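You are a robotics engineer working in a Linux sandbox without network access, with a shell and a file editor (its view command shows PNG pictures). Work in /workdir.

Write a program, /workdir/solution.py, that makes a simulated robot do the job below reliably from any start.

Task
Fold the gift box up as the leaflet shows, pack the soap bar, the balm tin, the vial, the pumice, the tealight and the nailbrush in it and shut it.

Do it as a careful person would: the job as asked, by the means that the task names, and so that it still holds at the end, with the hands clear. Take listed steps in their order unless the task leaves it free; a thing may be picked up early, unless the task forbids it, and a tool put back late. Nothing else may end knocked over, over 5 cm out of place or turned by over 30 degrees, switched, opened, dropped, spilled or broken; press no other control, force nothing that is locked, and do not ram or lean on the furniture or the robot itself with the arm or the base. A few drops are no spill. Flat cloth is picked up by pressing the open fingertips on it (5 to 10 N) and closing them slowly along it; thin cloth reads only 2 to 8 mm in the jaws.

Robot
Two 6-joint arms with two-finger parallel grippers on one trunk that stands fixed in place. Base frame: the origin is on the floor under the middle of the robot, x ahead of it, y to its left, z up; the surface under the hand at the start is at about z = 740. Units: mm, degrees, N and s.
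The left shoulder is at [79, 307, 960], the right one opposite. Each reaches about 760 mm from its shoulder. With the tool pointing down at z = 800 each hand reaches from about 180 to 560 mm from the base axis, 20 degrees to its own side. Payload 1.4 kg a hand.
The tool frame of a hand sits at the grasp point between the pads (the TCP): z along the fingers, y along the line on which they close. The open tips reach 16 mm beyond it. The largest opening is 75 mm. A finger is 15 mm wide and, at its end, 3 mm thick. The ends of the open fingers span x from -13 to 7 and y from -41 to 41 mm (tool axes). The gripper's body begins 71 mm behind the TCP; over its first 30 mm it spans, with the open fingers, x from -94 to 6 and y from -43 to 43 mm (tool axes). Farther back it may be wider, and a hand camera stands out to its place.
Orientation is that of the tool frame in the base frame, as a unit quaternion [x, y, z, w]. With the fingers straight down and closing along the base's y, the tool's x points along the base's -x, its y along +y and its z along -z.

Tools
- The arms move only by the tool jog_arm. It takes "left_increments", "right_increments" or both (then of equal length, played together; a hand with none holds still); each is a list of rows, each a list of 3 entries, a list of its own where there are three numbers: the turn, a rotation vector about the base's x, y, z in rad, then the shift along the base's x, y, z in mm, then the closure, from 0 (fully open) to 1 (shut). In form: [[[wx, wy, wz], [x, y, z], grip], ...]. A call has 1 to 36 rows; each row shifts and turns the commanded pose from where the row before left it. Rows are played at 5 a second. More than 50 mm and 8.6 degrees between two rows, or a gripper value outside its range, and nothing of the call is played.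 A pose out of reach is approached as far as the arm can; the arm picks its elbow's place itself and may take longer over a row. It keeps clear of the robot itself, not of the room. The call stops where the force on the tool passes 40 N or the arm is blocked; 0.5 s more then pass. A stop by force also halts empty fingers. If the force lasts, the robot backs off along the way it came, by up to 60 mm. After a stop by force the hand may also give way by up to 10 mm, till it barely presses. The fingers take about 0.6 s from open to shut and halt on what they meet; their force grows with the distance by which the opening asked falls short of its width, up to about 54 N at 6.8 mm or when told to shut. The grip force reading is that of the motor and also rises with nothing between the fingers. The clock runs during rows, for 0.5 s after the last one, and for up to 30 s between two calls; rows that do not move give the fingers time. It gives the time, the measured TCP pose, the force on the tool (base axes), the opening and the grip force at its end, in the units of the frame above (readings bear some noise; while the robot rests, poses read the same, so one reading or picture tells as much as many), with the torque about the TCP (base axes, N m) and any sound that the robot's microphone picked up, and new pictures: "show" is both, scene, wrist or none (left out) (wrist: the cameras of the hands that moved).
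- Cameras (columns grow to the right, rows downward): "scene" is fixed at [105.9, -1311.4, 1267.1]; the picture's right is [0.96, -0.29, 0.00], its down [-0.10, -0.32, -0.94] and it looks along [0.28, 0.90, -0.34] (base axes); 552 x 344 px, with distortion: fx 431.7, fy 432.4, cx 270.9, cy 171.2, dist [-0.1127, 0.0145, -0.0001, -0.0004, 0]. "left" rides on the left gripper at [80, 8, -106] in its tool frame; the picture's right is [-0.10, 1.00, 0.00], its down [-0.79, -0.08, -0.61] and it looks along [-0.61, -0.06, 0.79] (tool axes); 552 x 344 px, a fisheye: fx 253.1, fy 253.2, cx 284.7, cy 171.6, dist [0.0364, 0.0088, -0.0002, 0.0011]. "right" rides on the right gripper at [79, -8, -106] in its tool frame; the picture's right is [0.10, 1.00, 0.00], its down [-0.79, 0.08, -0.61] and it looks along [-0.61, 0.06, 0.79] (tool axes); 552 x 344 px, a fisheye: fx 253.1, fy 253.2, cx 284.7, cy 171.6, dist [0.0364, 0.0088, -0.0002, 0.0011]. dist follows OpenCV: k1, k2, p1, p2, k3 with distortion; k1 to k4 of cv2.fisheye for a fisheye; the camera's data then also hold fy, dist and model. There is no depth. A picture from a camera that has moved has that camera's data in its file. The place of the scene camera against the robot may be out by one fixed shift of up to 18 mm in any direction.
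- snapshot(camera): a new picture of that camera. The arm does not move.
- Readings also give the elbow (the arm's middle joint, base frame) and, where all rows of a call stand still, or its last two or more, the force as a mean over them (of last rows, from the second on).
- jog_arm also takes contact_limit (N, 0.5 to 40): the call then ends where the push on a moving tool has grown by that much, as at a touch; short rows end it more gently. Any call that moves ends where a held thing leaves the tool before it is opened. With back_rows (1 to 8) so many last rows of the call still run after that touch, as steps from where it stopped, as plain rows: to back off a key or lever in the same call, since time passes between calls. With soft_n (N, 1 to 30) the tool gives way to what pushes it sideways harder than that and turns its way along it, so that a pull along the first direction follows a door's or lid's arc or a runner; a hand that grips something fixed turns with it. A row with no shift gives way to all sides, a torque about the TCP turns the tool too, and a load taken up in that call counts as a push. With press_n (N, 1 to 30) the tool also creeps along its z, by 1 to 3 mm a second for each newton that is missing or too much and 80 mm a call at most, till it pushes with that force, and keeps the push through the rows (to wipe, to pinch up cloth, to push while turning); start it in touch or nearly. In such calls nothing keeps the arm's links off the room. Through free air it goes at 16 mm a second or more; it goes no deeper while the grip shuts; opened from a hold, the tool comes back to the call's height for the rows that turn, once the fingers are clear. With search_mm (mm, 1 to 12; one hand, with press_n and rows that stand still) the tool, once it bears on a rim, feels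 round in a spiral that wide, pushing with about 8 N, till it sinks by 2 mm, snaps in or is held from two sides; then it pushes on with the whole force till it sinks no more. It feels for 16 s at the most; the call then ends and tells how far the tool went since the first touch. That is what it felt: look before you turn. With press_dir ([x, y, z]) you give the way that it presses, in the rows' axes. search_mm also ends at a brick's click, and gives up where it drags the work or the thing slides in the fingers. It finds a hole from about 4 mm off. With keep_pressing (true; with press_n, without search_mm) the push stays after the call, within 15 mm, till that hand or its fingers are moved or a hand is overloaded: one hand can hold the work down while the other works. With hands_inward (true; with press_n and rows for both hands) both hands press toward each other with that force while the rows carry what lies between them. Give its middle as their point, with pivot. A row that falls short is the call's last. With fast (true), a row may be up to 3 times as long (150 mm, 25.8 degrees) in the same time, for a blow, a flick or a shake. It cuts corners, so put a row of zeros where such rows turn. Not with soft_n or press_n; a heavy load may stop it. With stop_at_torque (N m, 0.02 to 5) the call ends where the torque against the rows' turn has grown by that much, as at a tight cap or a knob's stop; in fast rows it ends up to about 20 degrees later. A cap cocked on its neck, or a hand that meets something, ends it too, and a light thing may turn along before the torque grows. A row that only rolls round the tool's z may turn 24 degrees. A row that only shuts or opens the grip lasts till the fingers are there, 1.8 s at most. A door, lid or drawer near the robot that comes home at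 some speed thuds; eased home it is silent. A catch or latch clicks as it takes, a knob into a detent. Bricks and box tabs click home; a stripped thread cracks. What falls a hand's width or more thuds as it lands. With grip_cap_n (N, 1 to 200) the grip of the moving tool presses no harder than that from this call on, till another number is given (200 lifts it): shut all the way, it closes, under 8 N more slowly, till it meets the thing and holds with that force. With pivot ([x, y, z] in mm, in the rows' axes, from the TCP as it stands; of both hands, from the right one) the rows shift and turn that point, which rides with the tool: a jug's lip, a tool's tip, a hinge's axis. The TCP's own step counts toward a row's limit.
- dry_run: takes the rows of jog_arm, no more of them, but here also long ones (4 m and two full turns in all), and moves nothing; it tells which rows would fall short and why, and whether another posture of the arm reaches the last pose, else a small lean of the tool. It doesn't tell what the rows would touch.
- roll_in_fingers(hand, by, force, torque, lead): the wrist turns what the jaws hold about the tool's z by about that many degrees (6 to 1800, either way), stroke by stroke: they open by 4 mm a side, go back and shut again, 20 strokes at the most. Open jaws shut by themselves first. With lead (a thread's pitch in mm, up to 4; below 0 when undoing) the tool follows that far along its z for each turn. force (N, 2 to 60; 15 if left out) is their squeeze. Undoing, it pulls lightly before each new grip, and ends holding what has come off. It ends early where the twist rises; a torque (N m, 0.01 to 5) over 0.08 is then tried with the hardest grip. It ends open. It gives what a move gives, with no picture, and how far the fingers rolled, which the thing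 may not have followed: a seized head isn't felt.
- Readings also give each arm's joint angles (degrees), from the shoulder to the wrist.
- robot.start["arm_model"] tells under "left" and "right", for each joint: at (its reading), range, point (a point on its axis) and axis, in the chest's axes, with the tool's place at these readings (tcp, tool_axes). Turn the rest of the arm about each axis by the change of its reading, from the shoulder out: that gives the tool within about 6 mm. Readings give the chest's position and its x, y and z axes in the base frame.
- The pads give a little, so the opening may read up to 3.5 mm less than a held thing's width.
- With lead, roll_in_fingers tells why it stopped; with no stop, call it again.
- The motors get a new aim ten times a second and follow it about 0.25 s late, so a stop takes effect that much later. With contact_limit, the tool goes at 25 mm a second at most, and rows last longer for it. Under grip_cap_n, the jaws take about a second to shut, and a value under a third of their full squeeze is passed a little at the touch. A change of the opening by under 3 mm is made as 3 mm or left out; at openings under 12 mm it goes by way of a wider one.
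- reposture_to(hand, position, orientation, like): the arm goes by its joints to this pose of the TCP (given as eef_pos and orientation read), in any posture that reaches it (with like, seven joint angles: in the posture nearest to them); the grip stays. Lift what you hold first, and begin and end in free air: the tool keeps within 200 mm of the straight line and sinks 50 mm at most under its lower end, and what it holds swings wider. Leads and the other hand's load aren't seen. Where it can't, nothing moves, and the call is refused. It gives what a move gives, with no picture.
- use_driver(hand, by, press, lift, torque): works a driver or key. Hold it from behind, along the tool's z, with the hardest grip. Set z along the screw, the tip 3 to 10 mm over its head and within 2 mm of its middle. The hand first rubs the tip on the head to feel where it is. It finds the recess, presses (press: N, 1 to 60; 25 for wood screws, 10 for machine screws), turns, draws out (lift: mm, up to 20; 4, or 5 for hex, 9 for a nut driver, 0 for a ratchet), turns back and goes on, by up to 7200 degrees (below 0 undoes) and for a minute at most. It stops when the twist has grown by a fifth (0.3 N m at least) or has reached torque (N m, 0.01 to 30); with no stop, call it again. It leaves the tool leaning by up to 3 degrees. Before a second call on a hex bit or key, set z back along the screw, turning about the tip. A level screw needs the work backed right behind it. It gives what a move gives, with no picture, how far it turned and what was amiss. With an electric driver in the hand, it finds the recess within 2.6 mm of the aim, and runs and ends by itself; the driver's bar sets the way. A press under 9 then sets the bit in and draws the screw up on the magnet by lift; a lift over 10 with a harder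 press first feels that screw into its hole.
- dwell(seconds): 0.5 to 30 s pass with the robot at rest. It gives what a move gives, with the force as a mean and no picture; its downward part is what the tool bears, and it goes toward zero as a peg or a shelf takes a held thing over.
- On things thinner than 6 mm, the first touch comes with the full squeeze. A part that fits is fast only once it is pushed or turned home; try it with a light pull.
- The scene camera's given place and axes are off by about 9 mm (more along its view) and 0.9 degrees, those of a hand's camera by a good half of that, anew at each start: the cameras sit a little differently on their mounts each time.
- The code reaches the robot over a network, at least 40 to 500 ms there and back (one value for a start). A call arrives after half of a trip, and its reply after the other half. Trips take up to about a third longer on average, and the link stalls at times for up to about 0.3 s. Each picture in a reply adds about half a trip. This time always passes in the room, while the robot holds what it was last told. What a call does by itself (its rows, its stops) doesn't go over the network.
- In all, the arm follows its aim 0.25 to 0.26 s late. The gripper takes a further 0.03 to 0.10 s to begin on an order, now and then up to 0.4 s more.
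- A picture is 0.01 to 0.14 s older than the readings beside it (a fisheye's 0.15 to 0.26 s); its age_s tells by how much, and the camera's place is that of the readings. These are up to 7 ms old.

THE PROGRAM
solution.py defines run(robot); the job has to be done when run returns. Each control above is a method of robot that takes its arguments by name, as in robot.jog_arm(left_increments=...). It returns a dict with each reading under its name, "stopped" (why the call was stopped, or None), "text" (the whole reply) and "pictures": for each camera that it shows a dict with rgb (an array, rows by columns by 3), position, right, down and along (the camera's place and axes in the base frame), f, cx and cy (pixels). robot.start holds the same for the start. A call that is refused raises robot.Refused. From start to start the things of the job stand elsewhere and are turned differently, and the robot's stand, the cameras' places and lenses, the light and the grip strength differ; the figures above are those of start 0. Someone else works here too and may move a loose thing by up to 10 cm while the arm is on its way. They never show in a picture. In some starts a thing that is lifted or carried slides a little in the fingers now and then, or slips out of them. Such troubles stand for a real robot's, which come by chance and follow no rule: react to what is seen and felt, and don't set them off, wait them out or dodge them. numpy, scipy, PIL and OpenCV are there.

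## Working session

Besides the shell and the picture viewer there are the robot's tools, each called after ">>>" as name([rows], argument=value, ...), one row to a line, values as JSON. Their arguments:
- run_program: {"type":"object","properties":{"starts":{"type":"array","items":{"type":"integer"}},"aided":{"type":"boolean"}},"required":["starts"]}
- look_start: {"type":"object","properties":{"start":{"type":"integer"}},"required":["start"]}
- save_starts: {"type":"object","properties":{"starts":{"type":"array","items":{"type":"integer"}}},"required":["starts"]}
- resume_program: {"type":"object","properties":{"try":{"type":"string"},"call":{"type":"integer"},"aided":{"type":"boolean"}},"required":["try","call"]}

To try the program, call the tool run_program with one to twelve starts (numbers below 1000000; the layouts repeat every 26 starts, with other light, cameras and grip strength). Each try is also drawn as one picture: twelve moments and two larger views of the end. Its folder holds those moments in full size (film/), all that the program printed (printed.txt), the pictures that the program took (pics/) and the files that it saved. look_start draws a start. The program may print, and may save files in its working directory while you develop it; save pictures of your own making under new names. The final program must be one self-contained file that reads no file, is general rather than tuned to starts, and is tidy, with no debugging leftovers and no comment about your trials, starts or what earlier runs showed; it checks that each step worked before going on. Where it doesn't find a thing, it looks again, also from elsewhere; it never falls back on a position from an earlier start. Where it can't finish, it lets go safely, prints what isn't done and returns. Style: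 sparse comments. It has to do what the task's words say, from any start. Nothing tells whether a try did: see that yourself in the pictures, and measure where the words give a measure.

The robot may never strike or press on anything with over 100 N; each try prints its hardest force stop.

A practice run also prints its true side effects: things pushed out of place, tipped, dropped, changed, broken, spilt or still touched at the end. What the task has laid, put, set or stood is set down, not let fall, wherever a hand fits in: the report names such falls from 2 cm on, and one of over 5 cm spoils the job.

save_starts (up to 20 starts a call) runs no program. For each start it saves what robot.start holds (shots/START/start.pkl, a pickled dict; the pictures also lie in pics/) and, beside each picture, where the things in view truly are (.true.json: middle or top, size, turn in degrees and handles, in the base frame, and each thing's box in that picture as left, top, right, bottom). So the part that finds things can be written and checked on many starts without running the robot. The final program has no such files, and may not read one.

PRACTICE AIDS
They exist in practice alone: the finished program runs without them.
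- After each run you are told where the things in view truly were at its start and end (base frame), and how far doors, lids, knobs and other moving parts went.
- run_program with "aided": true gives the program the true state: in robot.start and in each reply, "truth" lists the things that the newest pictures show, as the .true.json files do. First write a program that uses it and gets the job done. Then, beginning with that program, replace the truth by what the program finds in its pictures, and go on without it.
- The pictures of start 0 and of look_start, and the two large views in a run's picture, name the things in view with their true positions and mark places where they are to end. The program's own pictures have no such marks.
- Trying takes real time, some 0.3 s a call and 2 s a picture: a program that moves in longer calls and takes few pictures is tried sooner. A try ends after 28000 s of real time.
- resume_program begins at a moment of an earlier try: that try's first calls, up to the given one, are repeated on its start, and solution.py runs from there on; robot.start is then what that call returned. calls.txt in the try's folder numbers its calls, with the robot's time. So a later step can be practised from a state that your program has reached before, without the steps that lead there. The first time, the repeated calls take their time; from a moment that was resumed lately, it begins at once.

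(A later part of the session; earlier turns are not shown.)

```bash
cd /workdir; cat src/f_moves.py
```

```text
# ---------------------------------------------------------------- keeping clear


def make_hand():
    """Balls that cover a hand: place in the tool frame, radius, and the finger that carries each (or 0)."""
    balls = []
    for s in (1, -1):
        for h, t in ((2, 3.2), (14, 5.5), (28, 8.3), (42, 13.5), (56, 19), (68, 24)):
            balls += [(7 - t / 2, s * t / 2, 16 - h, t / 2, s), (-h / 2, s * t / 3, 16 - h, 1 + t / 3, s),
                      (-5 - h, s * t / 4, 16 - h, 1 + t / 3, s)]
        balls.append((-87, s * 21, -56, 8, s))
    balls += [(x, s * y, z, 9, 0) for x, y, z in ((-85, 35, -76), (-58, 36, -75), (-32, 37, -73), (-4, 34, -69), (-44, 25, -112)) for s in (1, -1)]
    balls += [(x, 0, z, r, 0) for x, z, r in ((-88, -72, 9), (-88, -107, 9), (-2, -75, 9), (-2, -112, 9), (-44, -95, 22), (-43, -130, 22),
                                              (32, -120, 9), (60, -126, 9), (80, -110, 10), (92, -121, 13))]
    return np.array(balls, float)


HAND = make_hand()
FINGERS = int(np.count_nonzero(HAND[:, 4]))
# Balls over the forearm and the two links of the wrist, each in its own frame.
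LINKS = (vec((0, 27, -243, 80), (0, 12, -150, 32), (0, 25, -105, 34), (0, 16, -50, 40), (0, -3, 0, 48)),
         vec((0, -49, 70, 27), (0, -77, 56, 28), *[(s * x, y, z, r) for x, y, z, r in ((20, -25, 4, 27), (21, -72, 85, 11), (11, -91, 82, 15)) for s in (1, -1)]),
         vec((17, 0, 0, 29), (-22, 0, -15, 27), (-44, 0, 8, 30)))
LINK_RADII = np.concatenate(LINKS)[:, 3]
# Something to stay above: middle, heading, half sizes and top.
Block = namedtuple("Block", "at turn half top")
TRUNK = Block(vec(-145, 0), 0, vec(300, 420), 850)
SHOULDERS = [Block(vec(60, y), 0, vec(45, 45), 1020) for y in (-300, 300)]
PARKED = vec(-12, 0, 90, 75, 90, 0)
UP = vec(0, 0, 1)
SHUT = 1.0


def tool(yaw, lean_u=0.0, lean_v=0.0):
    """Tool axes: the fingers' slanted edge faces yaw, and the hand leans toward +u and +v by so many degrees."""
    return spin(vec(-lean_v, lean_u, 0)) @ rz(yaw) @ DOWN


def beyond(block, xy):
    """How far places lie outside a block."""
    X = np.abs((xy - block.at) @ rz(block.turn)[:2, :2]) - block.half
    return np.linalg.norm(np.maximum(X, 0), axis=-1) + np.minimum(X.max(-1), 0)


def gap_to_blocks(balls, blocks):
    gap = np.inf
    for block in blocks:
        out, over = beyond(block, balls[:, :2]), balls[:, 2] - block.top
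        gap = min(gap, (np.hypot(np.maximum(out, 0), np.maximum(over, 0)) + np.minimum(np.maximum(out, over), 0) - balls[:, 3]).min())
    return gap


def closure(width):
    return 1 - width / 75


def low_corner(R, y=0.0):
    """The lowest point of a fingertip's end."""
    return vec(-0.5 - 7 * np.clip(R[2, 0] / 0.1, -1, 1), y, 16)


def make_skin():
    """Points on the four long edges of the shut fingers, from the middle of their tip."""
    h = np.arange(0, 71, 2.0)
    thick = np.interp(h, (0, 30, 40, 71), (3, 8.3, 12.8, 25.6))
    return np.concatenate([np.c_[x, s * thick, -h] for s in (1, -1) for x in (7.5 + 0 * h, -7.5 - h)])


FINGER_SKIN = make_skin()


def by_cost(*ranges):
    """All combinations of (values, best, cost per unit), the cheapest first."""
    grid = np.array(np.meshgrid(*[r[0] for r in ranges], indexing="ij"), float).reshape(len(ranges), -1).T
    cost = sum(((grid[:, k] - best) * weight) ** 2 for k, (_, best, weight) in enumerate(ranges))
    return grid[np.argsort(cost, kind="stable")]


def arm_points(hand, p, R, at, axes):
    yaw = axes[4] * np.sign(axes[4] @ (at[4] - at[3]))
    frames = (at[3], axes[3], unit(at[3] - at[2])), (at[3], axes[3], yaw), (at[4], yaw, R[:, 2])
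    return np.concatenate([p + hand @ R.T] + [o + link[:, :3] @ (x, skew(z) @ x, z) for link, (o, x, z) in zip(LINKS, frames)])


def gap_between(a, b):
    """Between two arms' balls; the robot itself keeps a margin free, going by its readings."""
    reach = a[:, None, 3] + b[None, :, 3]
    return min((cdist(a[:, :3], b[:, :3]) - reach).min(), (cdist(a[:, 4:], b[:, 4:]) - reach).min() - 3)


def paces(a, b):
    """The distance between two sets of joint angles, in steps of about a centimetre."""
    return np.abs((b - a) / (1.5, 1.5, 2, 3, 4, 6)).max(-1)


def grow_path(arm, goal, clear):
    """Grow two random trees of joint angles toward each other."""
    random, trees = np.random.default_rng(0), [[[arm.goal]], [[goal]]]

    def extend(tree, q):
        branch = tree[int(np.argmin(paces(np.array([b[-1] for b in tree]), q)))]
        q = branch[-1] + (q - branch[-1]) * min(1, 5 / (paces(branch[-1], q) + 1e-9))
        if arm.room(q) > 0 and clear(branch[-1], q):
            tree.append(branch + [q])
            return True

    for k in range(900):
        near, far = trees[k % 2], trees[1 - k % 2]
        if extend(near, near[random.integers(len(near))][-1] + random.normal(size=6) * (12, 12, 16, 24, 24, 36)):
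            while extend(far, near[-1][-1]):
                if paces(far[-1][-1], near[-1][-1]) < 1e-3:
                    rough, path = trees[0][-1] + trees[1][-1][-2::-1], [arm.goal]
                    while len(rough) > 1:
                        rough = rough[next(n for n in range(len(rough) - 1, 0, -1) if n == 1 or clear(rough[0], rough[n])):]
                        path.append(rough[0])
                    return path


class Mover(Cell):
    """Chooses poses that are in reach and clear, and travels between them."""

    def __init__(self, robot):
        super().__init__(robot)
        self.blocks = {"trunk": TRUNK}
        self.holder = self.held = self.pressing = None
        self.room, self.margin = np.inf, 0

    def rehearse(self, step, box):
        """The least room that a step would have with the box at a place; nothing moves."""
        twin = copy(self)
        twin.arms = {name: copy(arm) for name, arm in self.arms.items()}
        twin.left, twin.right = twin.arms.values()
        twin.robot, twin.holder, twin.box, twin.angles, twin.room = None, None, box, dict(self.angles), np.inf
        for arm in twin.arms.values():
            arm.goal, arm.exit = PARKED, []
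        try:
            step(twin)
        except Trouble:
            return -np.inf
        return twin.room

    def need(self, arm, room):
        self.room = min(self.room, room)
        if room < 2:
            raise Trouble(f"the {arm.name} hand has no room for its next move")

    def expect(self, arm, low, high, what):
        if self.robot and not low <= arm.width <= high:
            raise Trouble(f"the {arm.name} hand does not feel {what} between its fingers")

    def balls(self, arm, q=None, grip=None):
        """Balls over hand and forearm: true place, radius, and place as the readings have it."""
        local = HAND[:, :3] + np.outer(HAND[:, 4], (0, 37.5 * (1 - (arm.grip if grip is None else grip)), 0))
        local, q = np.r_[local, arm.load[:, :3]], arm.goal if q is None else q
        true, read = arm_points(local, *arm.true_chain(q)), arm_points(local, *arm.chain(q))
        return np.c_[true, np.r_[HAND[:, 3], arm.load[:, 3], LINK_RADII], read]

    def gap_to_box(self, balls, angles, skip=()):
        P, gap = (balls[:, :3] - vec(*self.box[:2], TABLE)) @ rz(self.box[2]), np.inf
        for name, (R, t) in fold_frames(angles).items():
            if name not in skip:
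                X = (P - t) @ R
                gap = min(gap, (np.hypot(np.maximum(outside(name, X[:, :2]), 0), X[:, 2] - CARD / 2) - balls[:, 3]).min())
        return gap - CARD / 2

    def gap_to_trunk(self, balls):
        return gap_to_blocks(balls[:, [4, 5, 6, 3]], [TRUNK, *SHOULDERS]) - 11.5

    def gap_to_room(self, balls):
        low = (balls[:, 2] - balls[:, 3]).min()
        return min(low - TABLE, gap_to_blocks(balls, [block for block in self.blocks.values() if block.top > low - 30]))

    def fingers(self, aim, grip=None):
        """The balls over the fingers alone, at an aim."""
        p, R = self.tool_pose(aim)
        local = HAND[:FINGERS, :3] + np.outer(HAND[:FINGERS, 4], (0, 37.5 * (1 - (aim.grip if grip is None else grip)), 0))
        return np.c_[p + local @ R.T, HAND[:FINGERS, 3]]

    def rate(self, arm, aims, avoid=None, shapes=None, least=-np.inf):
        """The least room along aims (mm, or like amounts), and the balls that the arm sweeps."""
        q, grip, room, swept = None, arm.grip, np.inf if aims else -np.inf, []
        for aim in aims:
            q, free = arm.solve(*self.tool_pose(aim), q)
            room = min(room, 2.5 * free)
            if room < least:
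                break
            grip = grip if aim.grip is None else aim.grip
            balls = self.balls(arm, q, grip)
            lead = arm.strain(q, aim.point, rz(self.box[2]) @ aim.push)
            swept += [balls[9:], self.balls(arm, q + lead, grip)[FINGERS:] if aim.push.any() else balls[-1:]]
            room = min(room, 2.5 * arm.room(q + lead), self.gap_to_room(balls[FINGERS:]), 2 - self.margin + self.gap_to_trunk(np.concatenate(swept[-2:])),
                       self.gap_to_room(balls[:FINGERS][HAND[:FINGERS, 2] < -20]),
                       *[5 + self.gap_to_box(balls[FINGERS:], shape) for shape in ([aim.shape or self.angles] + (shapes or []))])
            if avoid is not None:
                room = min(room, *[gap_between(b, avoid) - self.margin for b in swept[-2:]])
            if room < least:
                break
        return room, np.concatenate(swept or [np.zeros((0, 7))])

    def fitting(self, arm, options, make, enough=14, **limits):
        """(room, option, swept balls): first those with room enough, in their order, then the tight ones."""
        tight = []
        for option in options:
            room, swept = self.rate(arm, make(*option), least=2, **limits)
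            if room >= enough:
                yield room, option, swept
            elif room >= 2:
                tight.append((room, option, swept))
        yield from sorted(tight, key=lambda t: -t[0])

    def choose(self, arm, options, make, **limits):
        room, option, _ = next(self.fitting(arm, options, make, **limits), (0, None, None))
        self.need(arm, room)
        return option

    def way(self, arm, goal, grip):
        """Joint angles to pass through on a clear way to the goal, or None."""
        if self.robot is None:
            return [goal]
        others, known = self.balls(self.other(arm)), {}

        def gap(q):
            balls = self.balls(arm, q, grip)
            return vec(self.gap_to_room(balls), self.gap_to_box(balls, self.angles), gap_between(balls, others), self.gap_to_trunk(balls))

        ends = [(q, np.maximum(gap(q) - (3, 3, 1, 2), (-30, -30, -2, -3))) for q in (arm.goal, goal)]

        def free(q):
            need = np.min([least + max(0, paces(q, end) - 4) * vec(1, 1, 0.5, 0.3) for end, least in ends] + [(14, 14, 14, 5)], axis=0)
            return (gap(q) > need).all()

        def clear(a, b):
            key = a.tobytes() + b.tobytes()
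            if key not in known:
                count = int(paces(a, b)) + 1
                known[key] = all(free(a + (b - a) * k / count) for k in sorted(range(1, count + 1), key=lambda k: k * 7 % count))
            return known[key]

        def asides(q):
            shifts = [vec(-out, -up, -fold, 0, 0, 0) for out in (0, 20, 45) for up, fold in ((0, 0), (8, 0), (18, 0), (30, -10))]
            return [np.clip(q + d, arm.low + 2, arm.high - 2) for d in shifts]

        paths = sorted(([arm.goal, a, b, goal] for a in asides(arm.goal) for b in asides(goal)),
                       key=lambda path: sum(map(paces, path, path[1:])))
        path = next((p for p in paths if clear(p[0], p[1]) and clear(p[2], p[3]) and clear(p[1], p[2])), None)
        path = path or grow_path(arm, goal, clear)
        return path and path[1:]

    def travel(self, arm, goal, grip=None, alone=False, **options):
        """Go through free air to joint angles or an aim, sending the other arm aside if need be."""
        self.leave(arm)
        if isinstance(goal, Aim):
            goal, grip = self.joints(arm, goal), goal.grip
        grip, other = arm.grip if grip is None else grip, self.other(arm)
        if not alone and not other.exit and gap_between(self.balls(arm, goal, grip), self.balls(other)) < 20:
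            self.park(other)
        path = self.way(arm, goal, min(grip, arm.grip))
        if path is None and not alone:
            self.park(other)
            path = self.way(arm, goal, min(grip, arm.grip))
        if path is None:
            raise Trouble(f"the {arm.name} hand finds no clear way")
        track, q0 = [], arm.goal
        for q in path:
            poses = [arm.chain(q0 + t * (q - q0))[:2] for t in np.linspace(0, 1, 7)]
            size = max(max(np.linalg.norm(b[0] - a[0]) / 40, np.linalg.norm(spin_of(b[1] @ a[1].T)) / 7.5)
                       for a, b in zip(poses, poses[1:]))
            count = int(np.ceil(6 * size - 1e-6))
            track += [(q0 + (q - q0) * k / count, grip, np.zeros(6)) for k in range(1, count + 1)]
            q0 = q
        return self.run({arm: track or [(goal, grip, np.zeros(6))]}, **{"rest": 1, **options})

    def park(self, arm):
        if arm.exit or paces(arm.goal, PARKED) > 2:
            self.travel(arm, PARKED, alone=True)

    def run(self, tracks, **options):
        """Play tracks that must not be stopped."""
        reply = self.play(tracks, **options)
        ends = {arm: track[-1:] for arm, track in tracks.items() if track}
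        if not reply["stopped"] and 0 < max([0] + [paces(arm.goal, end[0][0]) for arm, end in ends.items()]) < 3:
            reply = self.play(ends, **{**options, "rest": 2})
        if reply["stopped"]:
            raise Trouble("a move was stopped: " + str(reply["stopped"]))
        for arm, end in ends.items():
            if paces(arm.goal, end[0][0]) > 0.7:
                self.margin += 4
                raise Trouble(f"the {arm.name} hand fell short of where it was sent")
        return reply

    def move(self, arm, aims, step=12.0, **options):
        return self.together({arm: aims}, step, **options)

    def together(self, plans, step=12.0, **options):
        return self.run(self.sweep(plans, step), **options)

    def insist(self, arm, aims, step, **options):
        """Move through aims although card slides between the pads."""
        for aim in aims:
            for _ in range(3):
                stopped = self.play(self.sweep({arm: [aim]}, step), **options)["stopped"]
                if not stopped:
                    break
                if "held thing" not in stopped:
                    raise Trouble("a move was stopped: " + stopped)

    def leave(self, *arms):
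        """Let go of the box."""
        plans = {arm: arm.exit for arm in arms if arm.exit}
        for arm in plans:
            arm.exit, self.holder = [], None if arm is self.holder else self.holder
        if len({len(aims) for aims in plans.values()}) > 1:
            groups = [{arm: aims} for arm, aims in plans.items()]
        else:
            groups = [plans] if plans else []
        for group in groups:
            self.together({arm: aims[:-1] for arm, aims in group.items()}, rest=2)
            self.together({arm: aims[-1:] for arm, aims in group.items()}, 14)

    def wait(self, seconds):
        if self.robot:
            self.take(self.robot.dwell(seconds=seconds))

    def back_off(self):
        """After trouble: loosen the grips and draw both hands up and away from whatever they touch."""
        self.holder = None
        for arm in self.arms.values():
            p, R = self.to_box(*arm.true_chain(arm.goal)[:2])
            grip = min(arm.grip, max(0, closure(arm.width + 16)))
            arm.exit, arm.hold, arm.load = [], None, arm.load[:0]
            away = unit(UP - R[:, 2])
            for shift in 0 * away, 30 * away, 75 * away + (0, 25 * arm.side, 0):
                if self.gap_to_box(self.balls(arm), self.angles) < 25 or p[2] < 70:
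                    try:
                        self.play(self.sweep({arm: [Aim(p + shift, R, np.zeros(3), grip)]}, 8), rest=2, grip_cap_n=200)
                    except Trouble:
                        break

    def hold_aims(self, arm, force, u, v, yaw, lean_u, lean_v):
        R = tool(arm.side * yaw, lean_u, arm.side * lean_v)
        at, tip = vec(u, v, CARD), low_corner(R)
        return [Aim(at + (0, 0, 62), R, tip, 1.0), Aim(at + (0, 0, 9), R, tip), Aim(at, R, tip, push=vec(0, 0, -3)),
                Aim(at, R, tip, push=vec(0, 0, -force))]

    def prepare(self, arm, options, make, places, force):
        """Bring a hand to the start of its best option while the other presses the box's floor down at one of the places."""
        other, best = self.other(arm), (0, None, None)
        leans = by_cost((range(-80, 81, 20), -20, 0.4), (range(-45, 16, 15), -10, 1), (range(0, 41, 10), 20, 1),
                        (range(len(places)), 0, 15))
        holds = [(*places[int(k)], *o) for *o, k in leans[:200]]
        if self.holder is other and self.held[:2] in places:
            holds.insert(0, self.held)

        def pressing(*hold):
            down = self.hold_aims(other, force, *hold)
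            fingers = self.fingers(down[-1], SHUT)
            return down[::-3] if min(self.gap_to_box(fingers, shape, ("floor",)) for shape in shapes) > 6 else []

        for room, option, swept in islice(self.fitting(arm, options, make), 8):
            shapes = [aim.shape for aim in make(*option) if aim.shape] + [self.angles]
            free, hold, _ = next(self.fitting(other, holds, pressing, 10, avoid=swept, shapes=shapes), (0, None, None))
            best = max(best, (min(room, free), option, hold), key=lambda b: b[0])
            if best[0] >= 10:
                break
        self.note(arm, best)
        room, option, hold = best
        self.need(arm, room)
        if self.holder is not other or hold is not self.held:
            self.leave(other)
        self.travel(arm, make(*option)[0])
        down = self.hold_aims(other, force, *hold)
        if self.holder is None:
            self.travel(other, down[0], alone=True)
            self.move(other, down[1:2], 16)
        self.move(other, down[3 if self.holder else 2:], 5, rest=1)
        self.holder, self.held, self.pressing = other, hold, down[-1]
        other.exit = [down[2], down[1], down[0]._replace(grip=None)]
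        return option

    def note(self, arm, best):
        pass
```

```bash
cd /workdir; sed -n 1,300p src/h_fold.py
```

```text
# ---------------------------------------------------------------- folding

TAG = {1: "L", -1: "R"}
SIDE = 49.4


def grasp(name, u, v, way, flip):
    """A grip on a panel by its faces: the fingertips at the flat place (u, v), pointing along the heading way."""
    z, y = vec(cos(way), sin(way), 0), vec(0, 0, flip)
    return name, vec(u, v, CARD / 2), np.array([np.cross(y, z), y, z]).T


def upright_grasp(name, s, u, w, lean, facing=1):
    """A grip from above on a side or an ear, w over the table, leaning toward +u, the slanted edge facing +u or -u."""
    return grasp(name + TAG[s], u, s * (104.9 + w), -s * (90 + lean), -s * facing)


def gripping(hold, shape, back=0.0, grip=None):
    name, at, R = hold
    Q, t = fold_frames(shape)[name]
    return Aim(Q @ (at - back * R[:, 2]) + t, Q @ R, TIP, grip, shape=shape)


def carried(aim, Q, about, shift=(0, 0, 0)):
    return aim._replace(at=Q @ (aim.at - about) + about + shift, R=Q @ aim.R)


def prying(s, u, e, a, along=0, across=0, out=0, up=0):
    """A fingertip's corner on a side's edge at the angle a, the hand rocked toward +u (e = 1) or -u as the edge rises."""
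    roll, yaw, lean = (np.interp(a, (0, 2.5, 4.5, 7), turns) for turns in ((-2, 8, 16, 23), (5, 5, -1, -1), (8, 8, 14, 18)))
    ray, normal = vec(0, s * cos(a), sin(a)), vec(0, -s * sin(a), cos(a))
    return Aim(vec(u, s * 106.4, 0.5 + up) + (SIDE + out) * ray, rx(-s * lean) @ rz(s * e * yaw) @ ry(e * roll) @ DOWN,
               vec(7.5 * e - 0.5, s * 25, 16), closure(50), across * normal - along * ray)


def springs_to(held):
    """Where a crease comes to rest after it was held at an angle."""
    return max(0.0, 0.62 * held - 5.5)


class Folder(Surveyor):
    def arm_at(self, s):
        return self.left if s > 0 else self.right

    def shape(self, **angles):
        return {**self.angles, **angles}

    def pry(self, arm, u, e):
        """Lift a flat side's edge with one corner of a fingertip, rocking the tip so that its other corner stays low."""
        def rocked(*step, **more):
            return prying(arm.side, u, e, *step, **more)

        def braced(aims, step, **options):
            drags = [self.pressing._replace(push=self.pressing.push - 0.3 * aim.push * (1, 1, 0)) for aim in aims]
            self.together({arm: aims, self.holder: drags}, step, **options)

        def drawn_in(aim):
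            p, R = self.to_box(*arm.pose())
            return arm.side * (aim.at - p - R @ aim.point)[1] if self.robot else 0

        self.move(arm, [rocked(0, out=6, up=h) for h in (16, 5)], 14, rest=1)
        self.settle(arm)
        self.move(arm, [rocked(0, 0, -0.5, out=6), rocked(0, 1, -1), rocked(0, 3, -2), rocked(0, 5, -1.5)], 3, rest=1)
        self.tell("squeezed", arm, rocked(0).point)
        for stage in (((1, 5, -0.7), (2.5, 5.5, 0), (4.5, 6.5, 0.7)), ((7, 7, 2.3), (10, 7, 4.2)), ((15, 7, 4.8), (25, 7, 5), (38, 6.5, 5))):
            aims = [rocked(*step) for step in stage]
            braced(aims, 3, rest=1)
            self.tell(f"pried {drawn_in(aims[-1]):.0f}", arm, aims[-1].point)
            if drawn_in(aims[-1]) > 14:
                braced([rocked(stage[-1][0], out=-10, up=16), rocked(0, out=8, up=30)], 8)
                return False
        braced([rocked(26, 2, 1), rocked(20, out=8), rocked(20, out=12, up=8)], 6)
        return True

    def fold_side(self, s):
        """Pry a side up a little, get a finger under it and swing it well past upright."""
        arm, name, out = self.arm_at(s), "side" + TAG[s], vec(0, s, 0)

        def finger(r, a=0, up=0, along=0, across=0):
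            R, ray, normal = tool(0, lean, s * 12), out * cos(a) + UP * sin(a), UP * cos(a) - out * sin(a)
            return Aim(vec(u, s * 106.4, 0.5 + up) + r * ray, R, low_corner(R, s * 25), closure(50), across * normal - along * ray)

        def swing(a, force):
            return finger(38, a, across=force)._replace(shape=self.shape(**{name: a}))

        def rocking(u, e):
            return [prying(s, u, e, 0, out=8, up=62), prying(s, u, e, 0, 5), prying(s, u, e, 10, 7, 4), prying(s, u, e, 38, 7, 5)]

        def outline(option):
            nonlocal lean
            lean = option
            return rocking(u, e) + [swing(90, 3), swing(165, 9)]

        u, e = self.choose(arm, by_cost(((20, 0, -20, -40, -55), 0, 1), ((-1, 1), -1, 8)), rocking, enough=10)
        lean, = self.prepare(arm, by_cost((range(-45, 16, 5), 10 * e, 1)), outline, [(u, -s * 28), (u, -s * 45)], 18)
        self.note(arm, (0, (u, e), None))
        if self.angles[name] < 13 and not any(self.pry(arm, u + shift, e) for shift in (0, 4, -4, 0)):
            raise Trouble("the finger slips off the side's edge")
        self.move(arm, [finger(SIDE + 6, up=h) for h in (14, 1)], 8)
        self.move(arm, [finger(SIDE, a, -14, 7 - a / 10, 4.2) for a in np.linspace(21, 70, 7)], 7)
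        self.tell("up", arm, swing(0, 0).point)
        self.move(arm, [swing(a, a / 18) for a in range(75, 166, 15)], 10)
        self.wait(6)
        self.tell("over", arm)
        bent = np.linalg.norm(arm.pushing(swing(0, 0).point)) > 7
        self.move(arm, [swing(a, f) for a, f in ((145, 2), (120, 0), (95, 0), (75, 0))] + [finger(15, up=68)], 16)
        if bent:
            self.angles.update({name: 90, "fear" + TAG[s]: -18, "bear" + TAG[s]: -18})

    def astride(self, hold, shape, width, back=0.0):
        """The grip for a shape, opened and shifted so that the panel as it stands is midway between the fingers."""
        (name, at, R), aim = hold, gripping(hold, shape, back, closure(width))
        Q, t = fold_frames(self.angles)[name]
        across = [(Q @ (at + R @ (x, 0, -h)) + t - aim.at) @ aim.R[:, 1] for x, h in ((7, 0), (-8, 0), (7, 24), (-32, 24))]
        return aim._replace(at=aim.at + aim.R[:, 1] * (max(across) + min(across)) / 2)

    def take_hold(self, holds, shape, width=60, back=42):
        """Grip panels {arm: grasp}, which brings them to the shape."""
        for arm, hold in holds.items():
            self.travel(arm, self.astride(hold, shape, width, back), alone=bool(self.other(arm).exit), rest=0)
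        self.together({arm: [self.astride(hold, shape, width)] for arm, hold in holds.items()}, 10, rest=1)
        self.settle(*holds, within=3)
        self.together({arm: [self.astride(hold, shape, 24), gripping(hold, shape, grip=closure(14)), gripping(hold, shape, grip=SHUT)]
                       for arm, hold in holds.items()}, 5, rest=2)
        for arm, hold in holds.items():
            arm.hold = gripping(hold, shape)
            arm.exit = [self.astride(hold, shape, 45), self.astride(hold, shape, 45, back)]
        for arm, hold in holds.items():
            self.tell("hold " + hold[0], arm)
            self.expect(arm, 0.8, 13, "the card")

    def hold_sides(self, arms, options, moves=lambda: ()):
        """Grip each arm's own side by the first option (u, lean, ...) that lets it carry the box through moves(...)."""
        shape = self.shape(sideL=88, sideR=88)

        def room(arm, u, lean, *rest):
            hold = upright_grasp("side", arm.side, u, 18, lean)
            aim = gripping(hold, shape, grip=SHUT)
            aims = [self.astride(hold, shape, 60, 42), aim] + [carried(aim, *move)._replace(shape=FLAT) for move in moves(*rest)]
            ears = self.gap_to_box(self.fingers(aim, closure(45)), shape, ("floor", hold[0]))
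            return min(12, ears + 2, self.rate(arm, aims, least=2)[0])

        best = -np.inf, None
        for option in options:
            best = max(best, (min(room(arm, *option) for arm in arms), option), key=lambda b: b[0])
            if best[0] >= 12:
                break
        self.note(arms[0], (max(best[0], -99), best[1], None))
        self.need(arms[0], best[0])
        self.leave(*arms)
        self.take_hold({arm: upright_grasp("side", arm.side, best[1][0], 18, best[1][1]) for arm in arms}, shape)
        self.angles.update({"side" + TAG[arm.side]: 89.0 for arm in arms})
        return best[1][2:]

    def box_gap(self, box):
        """How far the box at a place keeps from all else on the table."""
        P = rim_points(fold_frames(self.angles), RIM[::2])[0] @ rz(box[2]).T + (*box[:2], TABLE)
        balls = np.c_[P, np.zeros(len(P))]
        lying = [block for block in self.blocks.values() if block is not TRUNK and not self.in_tray(vec(*block.at, TABLE))]
        return min(gap_to_blocks(balls, lying), gap_to_blocks(balls[P[:, 2] > TABLE + 10], [TRUNK]), P[:, 0].min() - 110)

    def box_way(self, goal):
        """Places to slide the box through to a goal, or None."""
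        least = min(5, self.box_gap(self.box) - 1)
        for *shift, part in by_cost(((-30, -15, 0), 0, 1), ((-30, -15, 0, 15, 30), 0, 1), ((0, 0.5, 1), 0.5, 20)):
            via = np.r_[(self.box + goal)[:2] / 2 + shift, self.box[2] + part * (goal - self.box)[2]]
            way = [*np.linspace(self.box, via, 5)[1:], *np.linspace(via, goal, 5)[1:]]
            if all(self.box_gap(box) > least for box in way):
                return way

    def slide_box(self, way):
        moves = [(rz(box[2] - self.box[2]), np.zeros(3), self.to_box(vec(*box[:2], TABLE))[0]) for box in way]
        arms = list(self.arms.values())
        self.hold_sides(arms, by_cost(((-20, 0), 0, 0.5), ((-40, -25, -10, 5), -10, 1)), lambda: moves[1::2])
        self.together({arm: [carried(arm.hold, *move) for move in moves] for arm in arms}, 8, rest=2)
        self.box = way[-1]
        self.settle(*arms)
        self.leave(*arms)

    def make_room(self, x, steps, enough, slack):
        """Slide the box toward x ahead, in the middle, till one of the steps has room; gives that step and whether the box moved."""
        def cost(box):
            return np.linalg.norm((box - (x, 0, 0)) * (1, 0.4, 2))

        grid = by_cost((x + np.arange(-40, 41, 5), x, 1), (range(-180, 181, 10), 0, 0.4), (range(-20, 21, 5), 0, 2))
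        free = (box for box in grid if self.box_gap(box) > 6 and self.box_way(box))
        first, tried, best = next(free, self.box), [], (-np.inf, None, None)
        for box in chain([self.box] if cost(self.box) < cost(first) + slack else [], [first], free, [self.box]):
            if len(tried) < 12 and all(np.abs((box - other) / (9, 25, 4)).max() > 1 for other in tried) or box is self.box:
                tried.append(box)
                for step in steps:
                    best = max(best, (self.rehearse(step, box), box, step), key=lambda b: b[0])
                    self.tell(f"rehearsed {box} {best[0]:.0f}")
                    if best[0] >= enough:
                        break
            if best[0] >= enough or len(tried) >= 12:
                break
        room, box, step = best
        if step is None:
            raise Trouble("there is no place on the table where the hands have room")
        moved = box is not self.box
        if moved:
            self.slide_box(self.box_way(box))
        return step, moved

    def tilt(self, e):
        """With both sides in the hands, rock the tray over its front (e = -1) or back crease, so the table bends that wall."""
        def move(a, ahead):
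            return ry(e * a), vec(e * 76.6, 0, CARD / 2), vec(np.interp(a, (5, 50), (0, ahead)), 0, 0)

        if e < 0:
            options = by_cost(((-15, 0, 15), 0, 0.2), ((0, 10, 20), 10, 0.3), ((55, 65, 70, 75), 75, 2), ((40, 70, 100), 40, 0.1))
        else:
            options = by_cost(((-15, 0, 15), 0, 0.2), ((-45, -35, -25), -30, 0.3), ((32, 36, 40, 44), 42, 2), ((0,), 0, 0))
        arms = list(self.arms.values())
        top, ahead = self.hold_sides(arms, options, lambda top, ahead: [move(a, ahead) for a in np.linspace(0, top, 4)[1:]])
        angles = np.linspace(0, top, 7)
        self.together({arm: [carried(arm.hold, *move(a, ahead))._replace(push=-1.5 * UP) for a in angles[1:]] for arm in arms}, 5)
        self.wait(5)
        self.tell("tilted", self.right)
        self.together({arm: [carried(arm.hold, *move(a, ahead)) for a in angles[-2::-1]] for arm in arms}, 6, rest=2)
        self.angles["front" if e < 0 else "back"] = springs_to(top)
        self.leave(*arms)

    def fold_ear(self, s, e, most, end):
        """Turn an ear in by strokes of the wrist, far enough that it springs back to the angle end."""
        arm, name = self.arm_at(s), ("fear" if e < 0 else "bear")
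        others = self.balls(self.other(arm))

        def shape(a):
            return self.shape(**{name + TAG[s]: a, "side" + TAG[s]: 88})

        def hold(facing, lean):
            return upright_grasp(name, s, e * (73.2 + (32 if facing == e else 46)), 32, e * lean, facing)

        def opening(a):
            return 50 if a > 70 else 65

        def stroke(facing, lean):
            """The first and last angle in reach."""
            g, start = hold(facing, lean), self.angles[name + TAG[s]]

            def fits(a, *backs):
                aims = [self.astride(g, shape(a), opening(a), back) for back in backs] + [gripping(g, shape(a), grip=SHUT)]
                return self.rate(arm, aims, others, least=4)[0] > 4

            first = last = next((a for a in start + np.arange(0, 31, 5) if fits(a, 32, 0)), None)
            while last is not None and last < most and fits(min(most, last + 5)):
                last = min(most, last + 5)
            return (-1 if first is None else last - 0.1 * abs(lean) - 0.1 * (first - start)), first, last, facing, lean

        for _ in range(3):
            score, first, last, *option = max(stroke(facing, lean) for facing in (e, -e) for lean in (0, -12, 12))
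            self.note(arm, (score, (first or 0, last or 0, *option), None))
            if score < self.angles[name + TAG[s]] + 20:
                break
            g = hold(*option)
            self.take_hold({arm: g}, shape(first), opening(first), 32)
            self.tell("ear", arm)
            self.move(arm, [gripping(g, shape(a)) for a in np.linspace(first, last, 2 + int((last - first) / 12))[1:]], 6)
            self.wait(5 if last > most - 8 else 2)
            self.tell("held", arm)
            self.expect(arm, 0.8, 6, "the ear")
            rest = max(first, min(end, springs_to(last) + 6))
            self.move(arm, [gripping(g, shape(a)) for a in np.linspace(last, rest, 6)[1:]], 6)
            self.angles[name + TAG[s]] = min(end, springs_to(last))
            arm.exit = [self.astride(g, shape(rest), 32, back) for back in (0, 32)]
            self.leave(arm)
            self.tell("off")
            if last > most - 8:
                return
        raise Trouble("an ear is out of reach")

    def roll_front(self, arm):
        """Push the front wall up, then roll the inner wall over the ears between the fingers."""
        def axes(lean_u, lean_v):
            R = tool(-90 * arm.side, lean_u, arm.side * lean_v)
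            return R, np.sign(R[0, 1])

        def raising(a, f, v, lean_u, lean_v, gap=0):
            (R, inward), shape = axes(lean_u * max(0, 1 - a / 90), lean_v), self.shape(front=a)
            at = on_panel(shape, "inner", -180.5, v, 0.5) - (gap, 0, 0)
            return Aim(at, R, vec(-0.5, inward * 5.3, 3), SHUT, f * vec(cos(15), 0, sin(15)), shape)

        def jaws(outer, inner, w, push, v, lean_u, lean_v):
            R, inward = axes(0, lean_v)
            width = max(0, inner - outer)
            return Aim(vec(inner, v, w), R, low_corner(R, inward * (width / 2 + 1e-3)), closure(width), push)

        def rolling(a, f, *option):
            top = np.clip(a - 12, a / 2, 90)
            shape = self.shape(front=90, top=top, inner=a - top)
            Q, t = fold_frames(shape)["inner"]
            u, _, w = Q @ vec(-166, 0, 0) + t - (np.interp(a, (80, 100), (3, 0)), 0, 0)
            return jaws(np.interp(a, (30, 75), (-82, -89)), u, w, f * vec(max(0, Q[0, 2]), 0, Q[2, 2]), *option)._replace(shape=shape)

        start = self.angles["front"]
```

```bash
cd /workdir; sed -n 300,540p src/h_fold.py
```

```text
        def outline(*option):
            outside = raising(start, 0, *option, gap=8)
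            return [outside._replace(at=outside.at + 25 * UP), outside, raising(60, 3, *option),
                    rolling(10, 5, *option), rolling(90, 7, *option), rolling(170, 7, *option)]

        options = by_cost((arm.side * vec(20, 40, 59), 50 * arm.side, 0.2), ((-10, 0, 10, 22), -10, 1), ((0, 12), 0, 1))
        option = self.prepare(arm, options, outline, [(20, -arm.side * 45), (45, -arm.side * 60)], 18)
        self.move(arm, outline(*option)[1:2] + [raising(start, 0, *option)], 8)
        self.move(arm, [raising(a, 3.5 - a / 60, *option) for a in np.linspace(start + 5, 90, 7)], 7, rest=2)
        self.tell("front up", arm)
        self.move(arm, [rolling(a, 4.5, *option) for a in range(15, 106, 15)], 5)
        self.tell("rolling", arm, rolling(105, 0, *option).point)
        self.insist(arm, [jaws(outer, -35, w, -f * UP, *option) for outer, w, f in ((-87, 32, 7), (-81, 19, 8), (-78.5, 8, 8), (-78.5, 8, 2))], 5, rest=1)
        self.tell(f"rolled w{arm.width:.1f}", arm)
        for inner in (-46, -58):
            self.insist(arm, [jaws(-78.3, inner, 7, -2 * UP, *option)], 3, rest=2)
            self.tell(f"closing w{arm.width:.1f}", arm)
        pinch = jaws(-73.3, -73.3, 7, 0 * UP, *option)
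        self.insist(arm, [pinch], 3, rest=3)
        self.tell(f"pinched w{arm.width:.1f}", arm)
        self.expect(arm, 5.5, 12, "the doubled wall")
        self.angles.update(front=90, top=90, inner=90, sideL=90, sideR=90, fearL=90, fearR=90)
        self.lock_front(arm, pinch._replace(point=pinch.point * (1, 0, 1)))

    def lock_front(self, arm, pinch):
        """While one hand pinches the rolled wall, the other presses it down till its tabs click into the floor."""
        other, clicks = self.other(arm), self.clicks

        def aims(v, yaw, lean):
            R, at = tool(other.side * yaw, 0, other.side * lean), vec(-71.5, other.side * v, 52)
            return [Aim(at + 40 * UP, R, TIP, SHUT), Aim(at + 7 * UP, R), Aim(at, R, push=-3 * UP), Aim(at, R, push=-20 * UP)]

        options = by_cost(((40, 60, 80), 60, 0.3), ((-50, -25, 0, 25, 50), 0, 0.4), ((5, 15, 25, 35), 10, 0.8))
        down = aims(*self.choose(other, options, aims, enough=10, avoid=self.balls(arm, grip=closure(20))))
        self.travel(other, down[0], alone=True)
        self.move(other, down[1:2], 10, rest=1)
        self.settle(other)
        self.move(other, down[2:], 4, rest=1)
        self.tell("pressed", other)
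        for grip, cap in ((SHUT, 7), (closure(16), 7), (SHUT, 25), (SHUT, 7), (closure(16), 7), (SHUT, 200), (SHUT, 7)):
            if self.robot and self.clicks > clicks and cap > 7:
                break
            self.insist(arm, [pinch._replace(grip=grip)], 3, rest=5, grip_cap_n=cap)
            self.tell(f"eased w{arm.width:.1f}", other)
        self.move(arm, [pinch._replace(grip=closure(36))], rest=2, grip_cap_n=200)
        self.tell("open", other)
        self.move(other, down[2::-1], 8)
        if self.robot and self.clicks == clicks:
            raise Trouble("the front wall's tabs do not click")
        self.move(arm, [pinch._replace(at=pinch.at + 60 * UP, grip=None)], 14)

    def hold_wall(self, arm, avoid, shapes, force=5):
        """Grip the front wall or the hand's own side, clear of the other arm's sweep, and bear down on it."""
        def hold(wall, along, lean):
            if wall:
                return upright_grasp("side", arm.side, along, 20, -lean)
            name, at, R = grasp("front", -76.6 - 20, -arm.side * along, -arm.side * lean, arm.side)
            return name, at + (0, 0, 3.3), R

        def aims(*option):
            g = hold(*option)
            fingers = self.fingers(gripping(g, self.angles), closure(45))
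            held = ("floor", g[0]) if option[0] else ("floor", "front", "top", "inner", "fearL", "fearR")
            clear = min(self.gap_to_box(fingers, shape, held) for shape in shapes) > 6
            return [gripping(g, self.angles, 44 / cos(option[2]), closure(45)), gripping(g, self.angles, 0, SHUT)] if clear else []

        options = by_cost(((0, 1), 1, 5), ((-75, -60, -45, -30, -15), -45, 0.3), ((0, 15, 30, 45, 55), 15, 0.6))
        best = max(((min(room, 14), -k, o) for k, o in enumerate(options)
                    for room in [self.rate(arm, aims(*o), avoid, shapes, 2)[0]]), key=lambda b: b[:2])
        self.note(arm, (best[0], best[2], None))
        self.need(arm, best[0])
        self.take_hold({arm: hold(*best[2])}, self.angles, 45, 44 / cos(best[2][2]))
        self.move(arm, [arm.hold._replace(push=-force * UP)])
        arm.exit.insert(0, arm.hold)

    def raise_lid(self, arm):
        """Slip the fingers under a wing from the side and swing the back wall and the lid up."""
        s, name = arm.side, "wing" + TAG[arm.side]

        def push(a, f, yaw, lean_u, lean_v, out=0):
            lid = np.interp(a, (0, 98, 135), (0, 8, 45))
            shape, R = self.shape(back=a - lid, lid=lid), tool(s * yaw, lean_u, s * lean_v)
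            Q, t = fold_frames(shape)[name]
            at = Q @ vec(205, s * 126, 0) + t
            X = (at + FINGER_SKIN @ R.T - t) @ Q
            at = at - Q[:, 2] * X[outside(name, X[:, :2]) < 0, 2].max() + (0, s * out, 0)
            return Aim(np.maximum(at, (0, -np.inf, 5)), R, TIP, SHUT, f * (Q[:, 2] - vec(0, s * max(0, cos(a)), 0)), shape)

        start = self.angles["back"] + self.angles["lid"]

        def outline(*pose):
            under = push(start - 5, 0, *pose, out=28)
            return [under._replace(at=under.at + (0, s * 12, 50), shape=None), under._replace(shape=None),
                    *[push(a, 1.5, *pose) for a in (start, 60, 90, 126)]]

        pose = self.choose(arm, by_cost((range(-60, 41, 20), 0, 0.3), ((-15, 0, 15), 0, 1), ((35, 45, 55), 45, 1)), outline)
        aims = outline(*pose)
        self.note(arm, (self.rate(arm, aims)[0], pose, None))
        self.leave(arm)
        self.travel(arm, aims[0])
        self.hold_wall(self.other(arm), self.rate(arm, aims)[1], [aim.shape for aim in aims[2:]])
        self.move(arm, [aims[1]._replace(at=aims[1].at + 12 * UP)], 12, rest=1)
        self.settle(arm)
        self.move(arm, [aims[1], push(start - 5, 0, *pose)], 4)
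        self.tell("under", arm)
        self.move(arm, [push(a, 2.5, *pose) for a in np.linspace(start + 10, 126, 10)], 9)
        self.wait(10)
        self.tell("lid", arm)
        self.move(arm, [push(a, 0, *pose) for a in (110, 90, 70, 50)] + [push(50, 0, *pose, out=45)], 14)
        self.angles.update(back=44, lid=12)
        self.tell("off")

    def hooking(self, hold, depth, shape):
        """Come down astride a panel of the leaning lid, draw it up to the shape with the rear finger, and grip it."""
        end, aims = gripping(hold, shape, grip=SHUT), []
        for t in np.linspace(0, 1, 5):
            now = gripping(hold, {n: a + t * (shape[n] - a) for n, a in self.angles.items()})
            width, at = 56 - 32 * t, now.at + depth * (end.R - now.R)[:, 2]
            aims.append(now._replace(at=at, R=end.R, point=TIP + (0, np.sign(end.R[0, 1]) * width / 2, 0), grip=closure(width)))
        behind = aims[0]._replace(at=aims[0].at + (14, 0, 0))
        return [behind._replace(at=behind.at + (depth + 22) * UP), behind, *aims[1:], end._replace(grip=closure(14)), end]

    def turn_lid_panel(self, arm, options, make):
        """Grip a wing or the flap and carry it through shapes, while the other hand holds the tray."""
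        def outline(*option):
            hold, depth, shapes = make(*option)
            return self.hooking(hold, depth, shapes[0]) + [gripping(hold, shape, grip=SHUT) for shape in shapes[1:]]

        option = self.choose(arm, options, outline, enough=9)
        (hold, depth, shapes), aims = make(*option), outline(*option)
        self.note(arm, (self.rate(arm, aims)[0], option, None))
        self.leave(self.other(arm))
        self.travel(arm, aims[0])
        self.hold_wall(self.other(arm), self.rate(arm, aims)[1], [shapes[0], shapes[-1]])
        self.move(arm, aims[1:2], 10, rest=1)
        self.move(arm, aims[2:8], 8, rest=2)
        self.tell("caught", arm)
        self.expect(arm, 0.8, 6, "the card")
        self.move(arm, aims[8:], 6)
        self.wait(5)
        self.tell("held", arm)
        self.expect(arm, 0.8, 6, "the card")
        name = hold[0]
        self.angles[name] = springs_to(shapes[-1][name])
        loose = {**shapes[-1], name: self.angles[name] + 4}
        self.move(arm, [gripping(hold, {**loose, name: a}) for a in np.linspace(shapes[-1][name], loose[name], 5)[1:]], 6)
        self.move(arm, [gripping(hold, loose, grip=closure(24))], rest=2)
        end = gripping(hold, self.angles)._replace(R=gripping(hold, loose).R)
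        arm.exit = [end._replace(grip=closure(34)), end._replace(at=end.at - 45 * end.R[:, 2])]
        self.leave(arm)
        self.tell("off")

    def fold_wing(self, s):
        name = "wing" + TAG[s]

        def make(tilt, lid):
            shapes = [self.shape(**{name: a}, back=80, lid=lid) for a in np.linspace(0, 146, 9)]
            return grasp(name, 234, s * 130, 180 + s * tilt, -s), 18, shapes

        self.turn_lid_panel(self.arm_at(s), by_cost(((32, 40, 48), 40, 1), ((10, 20, 30), 15, 0.5)), make)

    def bend_flap(self, arm):
        def make(top, v, tilt, flip, first, last):
            path = np.linspace((min(85, first - 18), max(18, first - 85), 0), (last - 8, 8, top), 9)
            shapes = [self.shape(back=back, lid=lid, flap=flap) for back, lid, flap in path]
            return grasp("flap", 284, arm.side * v, 180 + arm.side * tilt, flip), 26, shapes

        self.turn_lid_panel(arm, by_cost(((115, 125, 135), 135, 3), ((0, 35), 35, 0.1), ((-15, 0, 15), 0, 0.3), ((-1, 1), 0, 0),
                                         ((95, 105, 115), 105, 0.4), ((38, 48, 58), 52, 0.6)), make)

    def shut_lid(self, arm):
        """Draw the lid over with one finger, pinch the flap in with the other, and press the lid home."""
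        start, s = min(165, self.angles["back"] + self.angles["lid"]), arm.side
        upright = start + 1, min(157, start + 1.22 * (90 - self.angles["back"]))

        def push(a, f, v, slant, width=60, gap=0, slope=None):
            back = np.interp(a, (start, max(upright)), (self.angles["back"], 90))
            shape = self.shape(back=back, lid=a - back)
            Q, t = fold_frames(shape)["lid"]
            slope = slope or np.interp(a, (60, 90, 103, 142, 157, 170), (62, 52, 40, 38, 66, 53))
            R = ry(slope) @ rz(-s * slant * np.interp(a, (142, 157), (1, 0))) @ np.array([(0, s, 0), (0, 0, s), (1, 0, 0)]).T
            over = np.interp(a, (103, 142), (16, 26))
            point, u = (vec(-0.5, s * width / 2, 16 - over), 270.5) if a < 142 else (vec(-0.5, s * width / 2, 16), 270.5 - over)
            down = np.interp(a, (start, start + 30, start + 45), (0.5, 1, 3)) * np.interp(a, (120, 150), (1, 0)) * (gap == 0)
            return Aim(Q @ vec(u, s * v, 0) + t + R @ (0, s * min(8, gap), min(0, 8 - gap)), R, point, closure(width), f * Q[:, 2] - down * Q[:, 0], shape)

        held = np.linspace(start, np.clip(start + 40, 105, 125), 7) if start < 120 else [start]
        free = [a for a in (112, 122, 132, 142, 150, 157) if a > held[-1] + 3]
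        tuck = max(start, 157)

        def outline(*option):
            return [push(start, 0, *option, gap=60), *[push(a, 2, *option) for a in (*held, *free[-3::2])],
                    push(169, 3, *option, 20), push(180, 15, *option, slope=86)]

        def behind(aim):
            p, R = self.to_box(*arm.pose())
            return (p + R @ aim.point - aim.at)[2] if self.robot else 0

        option = self.choose(arm, by_cost(((15, 30, 45), 35, 0.3), ((0, 15, 30), 15, 0.5)), outline)
        aims = outline(*option)
        self.note(arm, (self.rate(arm, aims)[0], option, None))
        self.travel(arm, aims[0])
        if len(held) > 1:
            self.hold_wall(self.other(arm), self.rate(arm, aims[:len(held) + 1])[1], [aims[1].shape, aims[len(held)].shape])
        self.move(arm, [push(start, 0, *option, gap=8)], 9)
        self.move(arm, [push(start, 0, *option)], 4, rest=1)
        self.tell("on", arm, aims[1].point)
        self.move(arm, [push(a, min(1.5, (a - start) / 15), *option) for a in held], 7, rest=1)
        self.tell("drawn", arm, aims[len(held)].point)
        self.angles = aims[len(held)].shape
        self.park(self.other(arm))
        self.move(arm, [push(a, 1.8, *option) for a in free], 5, rest=2)
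        for _ in range(3):
            pinch = push(tuck, 1.5, *option, 19)
            self.tell("over", arm, push(tuck, 1.5, *option).point)
            self.insist(arm, [push(tuck, 1.5, *option, 34)._replace(push=vec(0.5, 0, -1.5)), pinch._replace(grip=closure(18))], 4, rest=3, grip_cap_n=25)
            self.tell("pinched", arm, pinch.point)
            low = push(169, 2, *option, 19)._replace(grip=closure(18))
            self.insist(arm, [push(163, 2, *option, 19)._replace(grip=closure(18)), low], 4, rest=2)
            self.tell(f"low {behind(low):.0f}", arm, pinch.point)
            if behind(low) < 6:
                break
            self.insist(arm, [push(tuck - 4, 1, *option, 19)._replace(grip=closure(18)), push(tuck, 1.5, *option)], 5, rest=2)
        else:
            raise Trouble("the flap catches on the front wall")
        for a, f, width, slope in ((170, 2.5, 34, 72), (171, 2.5, 60, 86), (176, 3, 60, 86), (180, 5, 60, 86), (180, 14, 60, 86)):
            aim = push(a, f, *option, width, slope=slope)
            self.insist(arm, [aim], 5, rest=2, grip_cap_n=200)
            self.tell(f"{a} {f} {behind(aim):.0f}", arm, aim.point)
            if behind(aim) > 12:
                raise Trouble("the lid does not go down")
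        self.wait(5)
        self.angles.update(back=90, lid=90)
        self.move(arm, [push(180, 0, *option, gap=h, slope=86) for h in (0, 20, 70)], 5)
        self.tell("off", arm, aim.point)

    def tell(self, *a):
        pass
```

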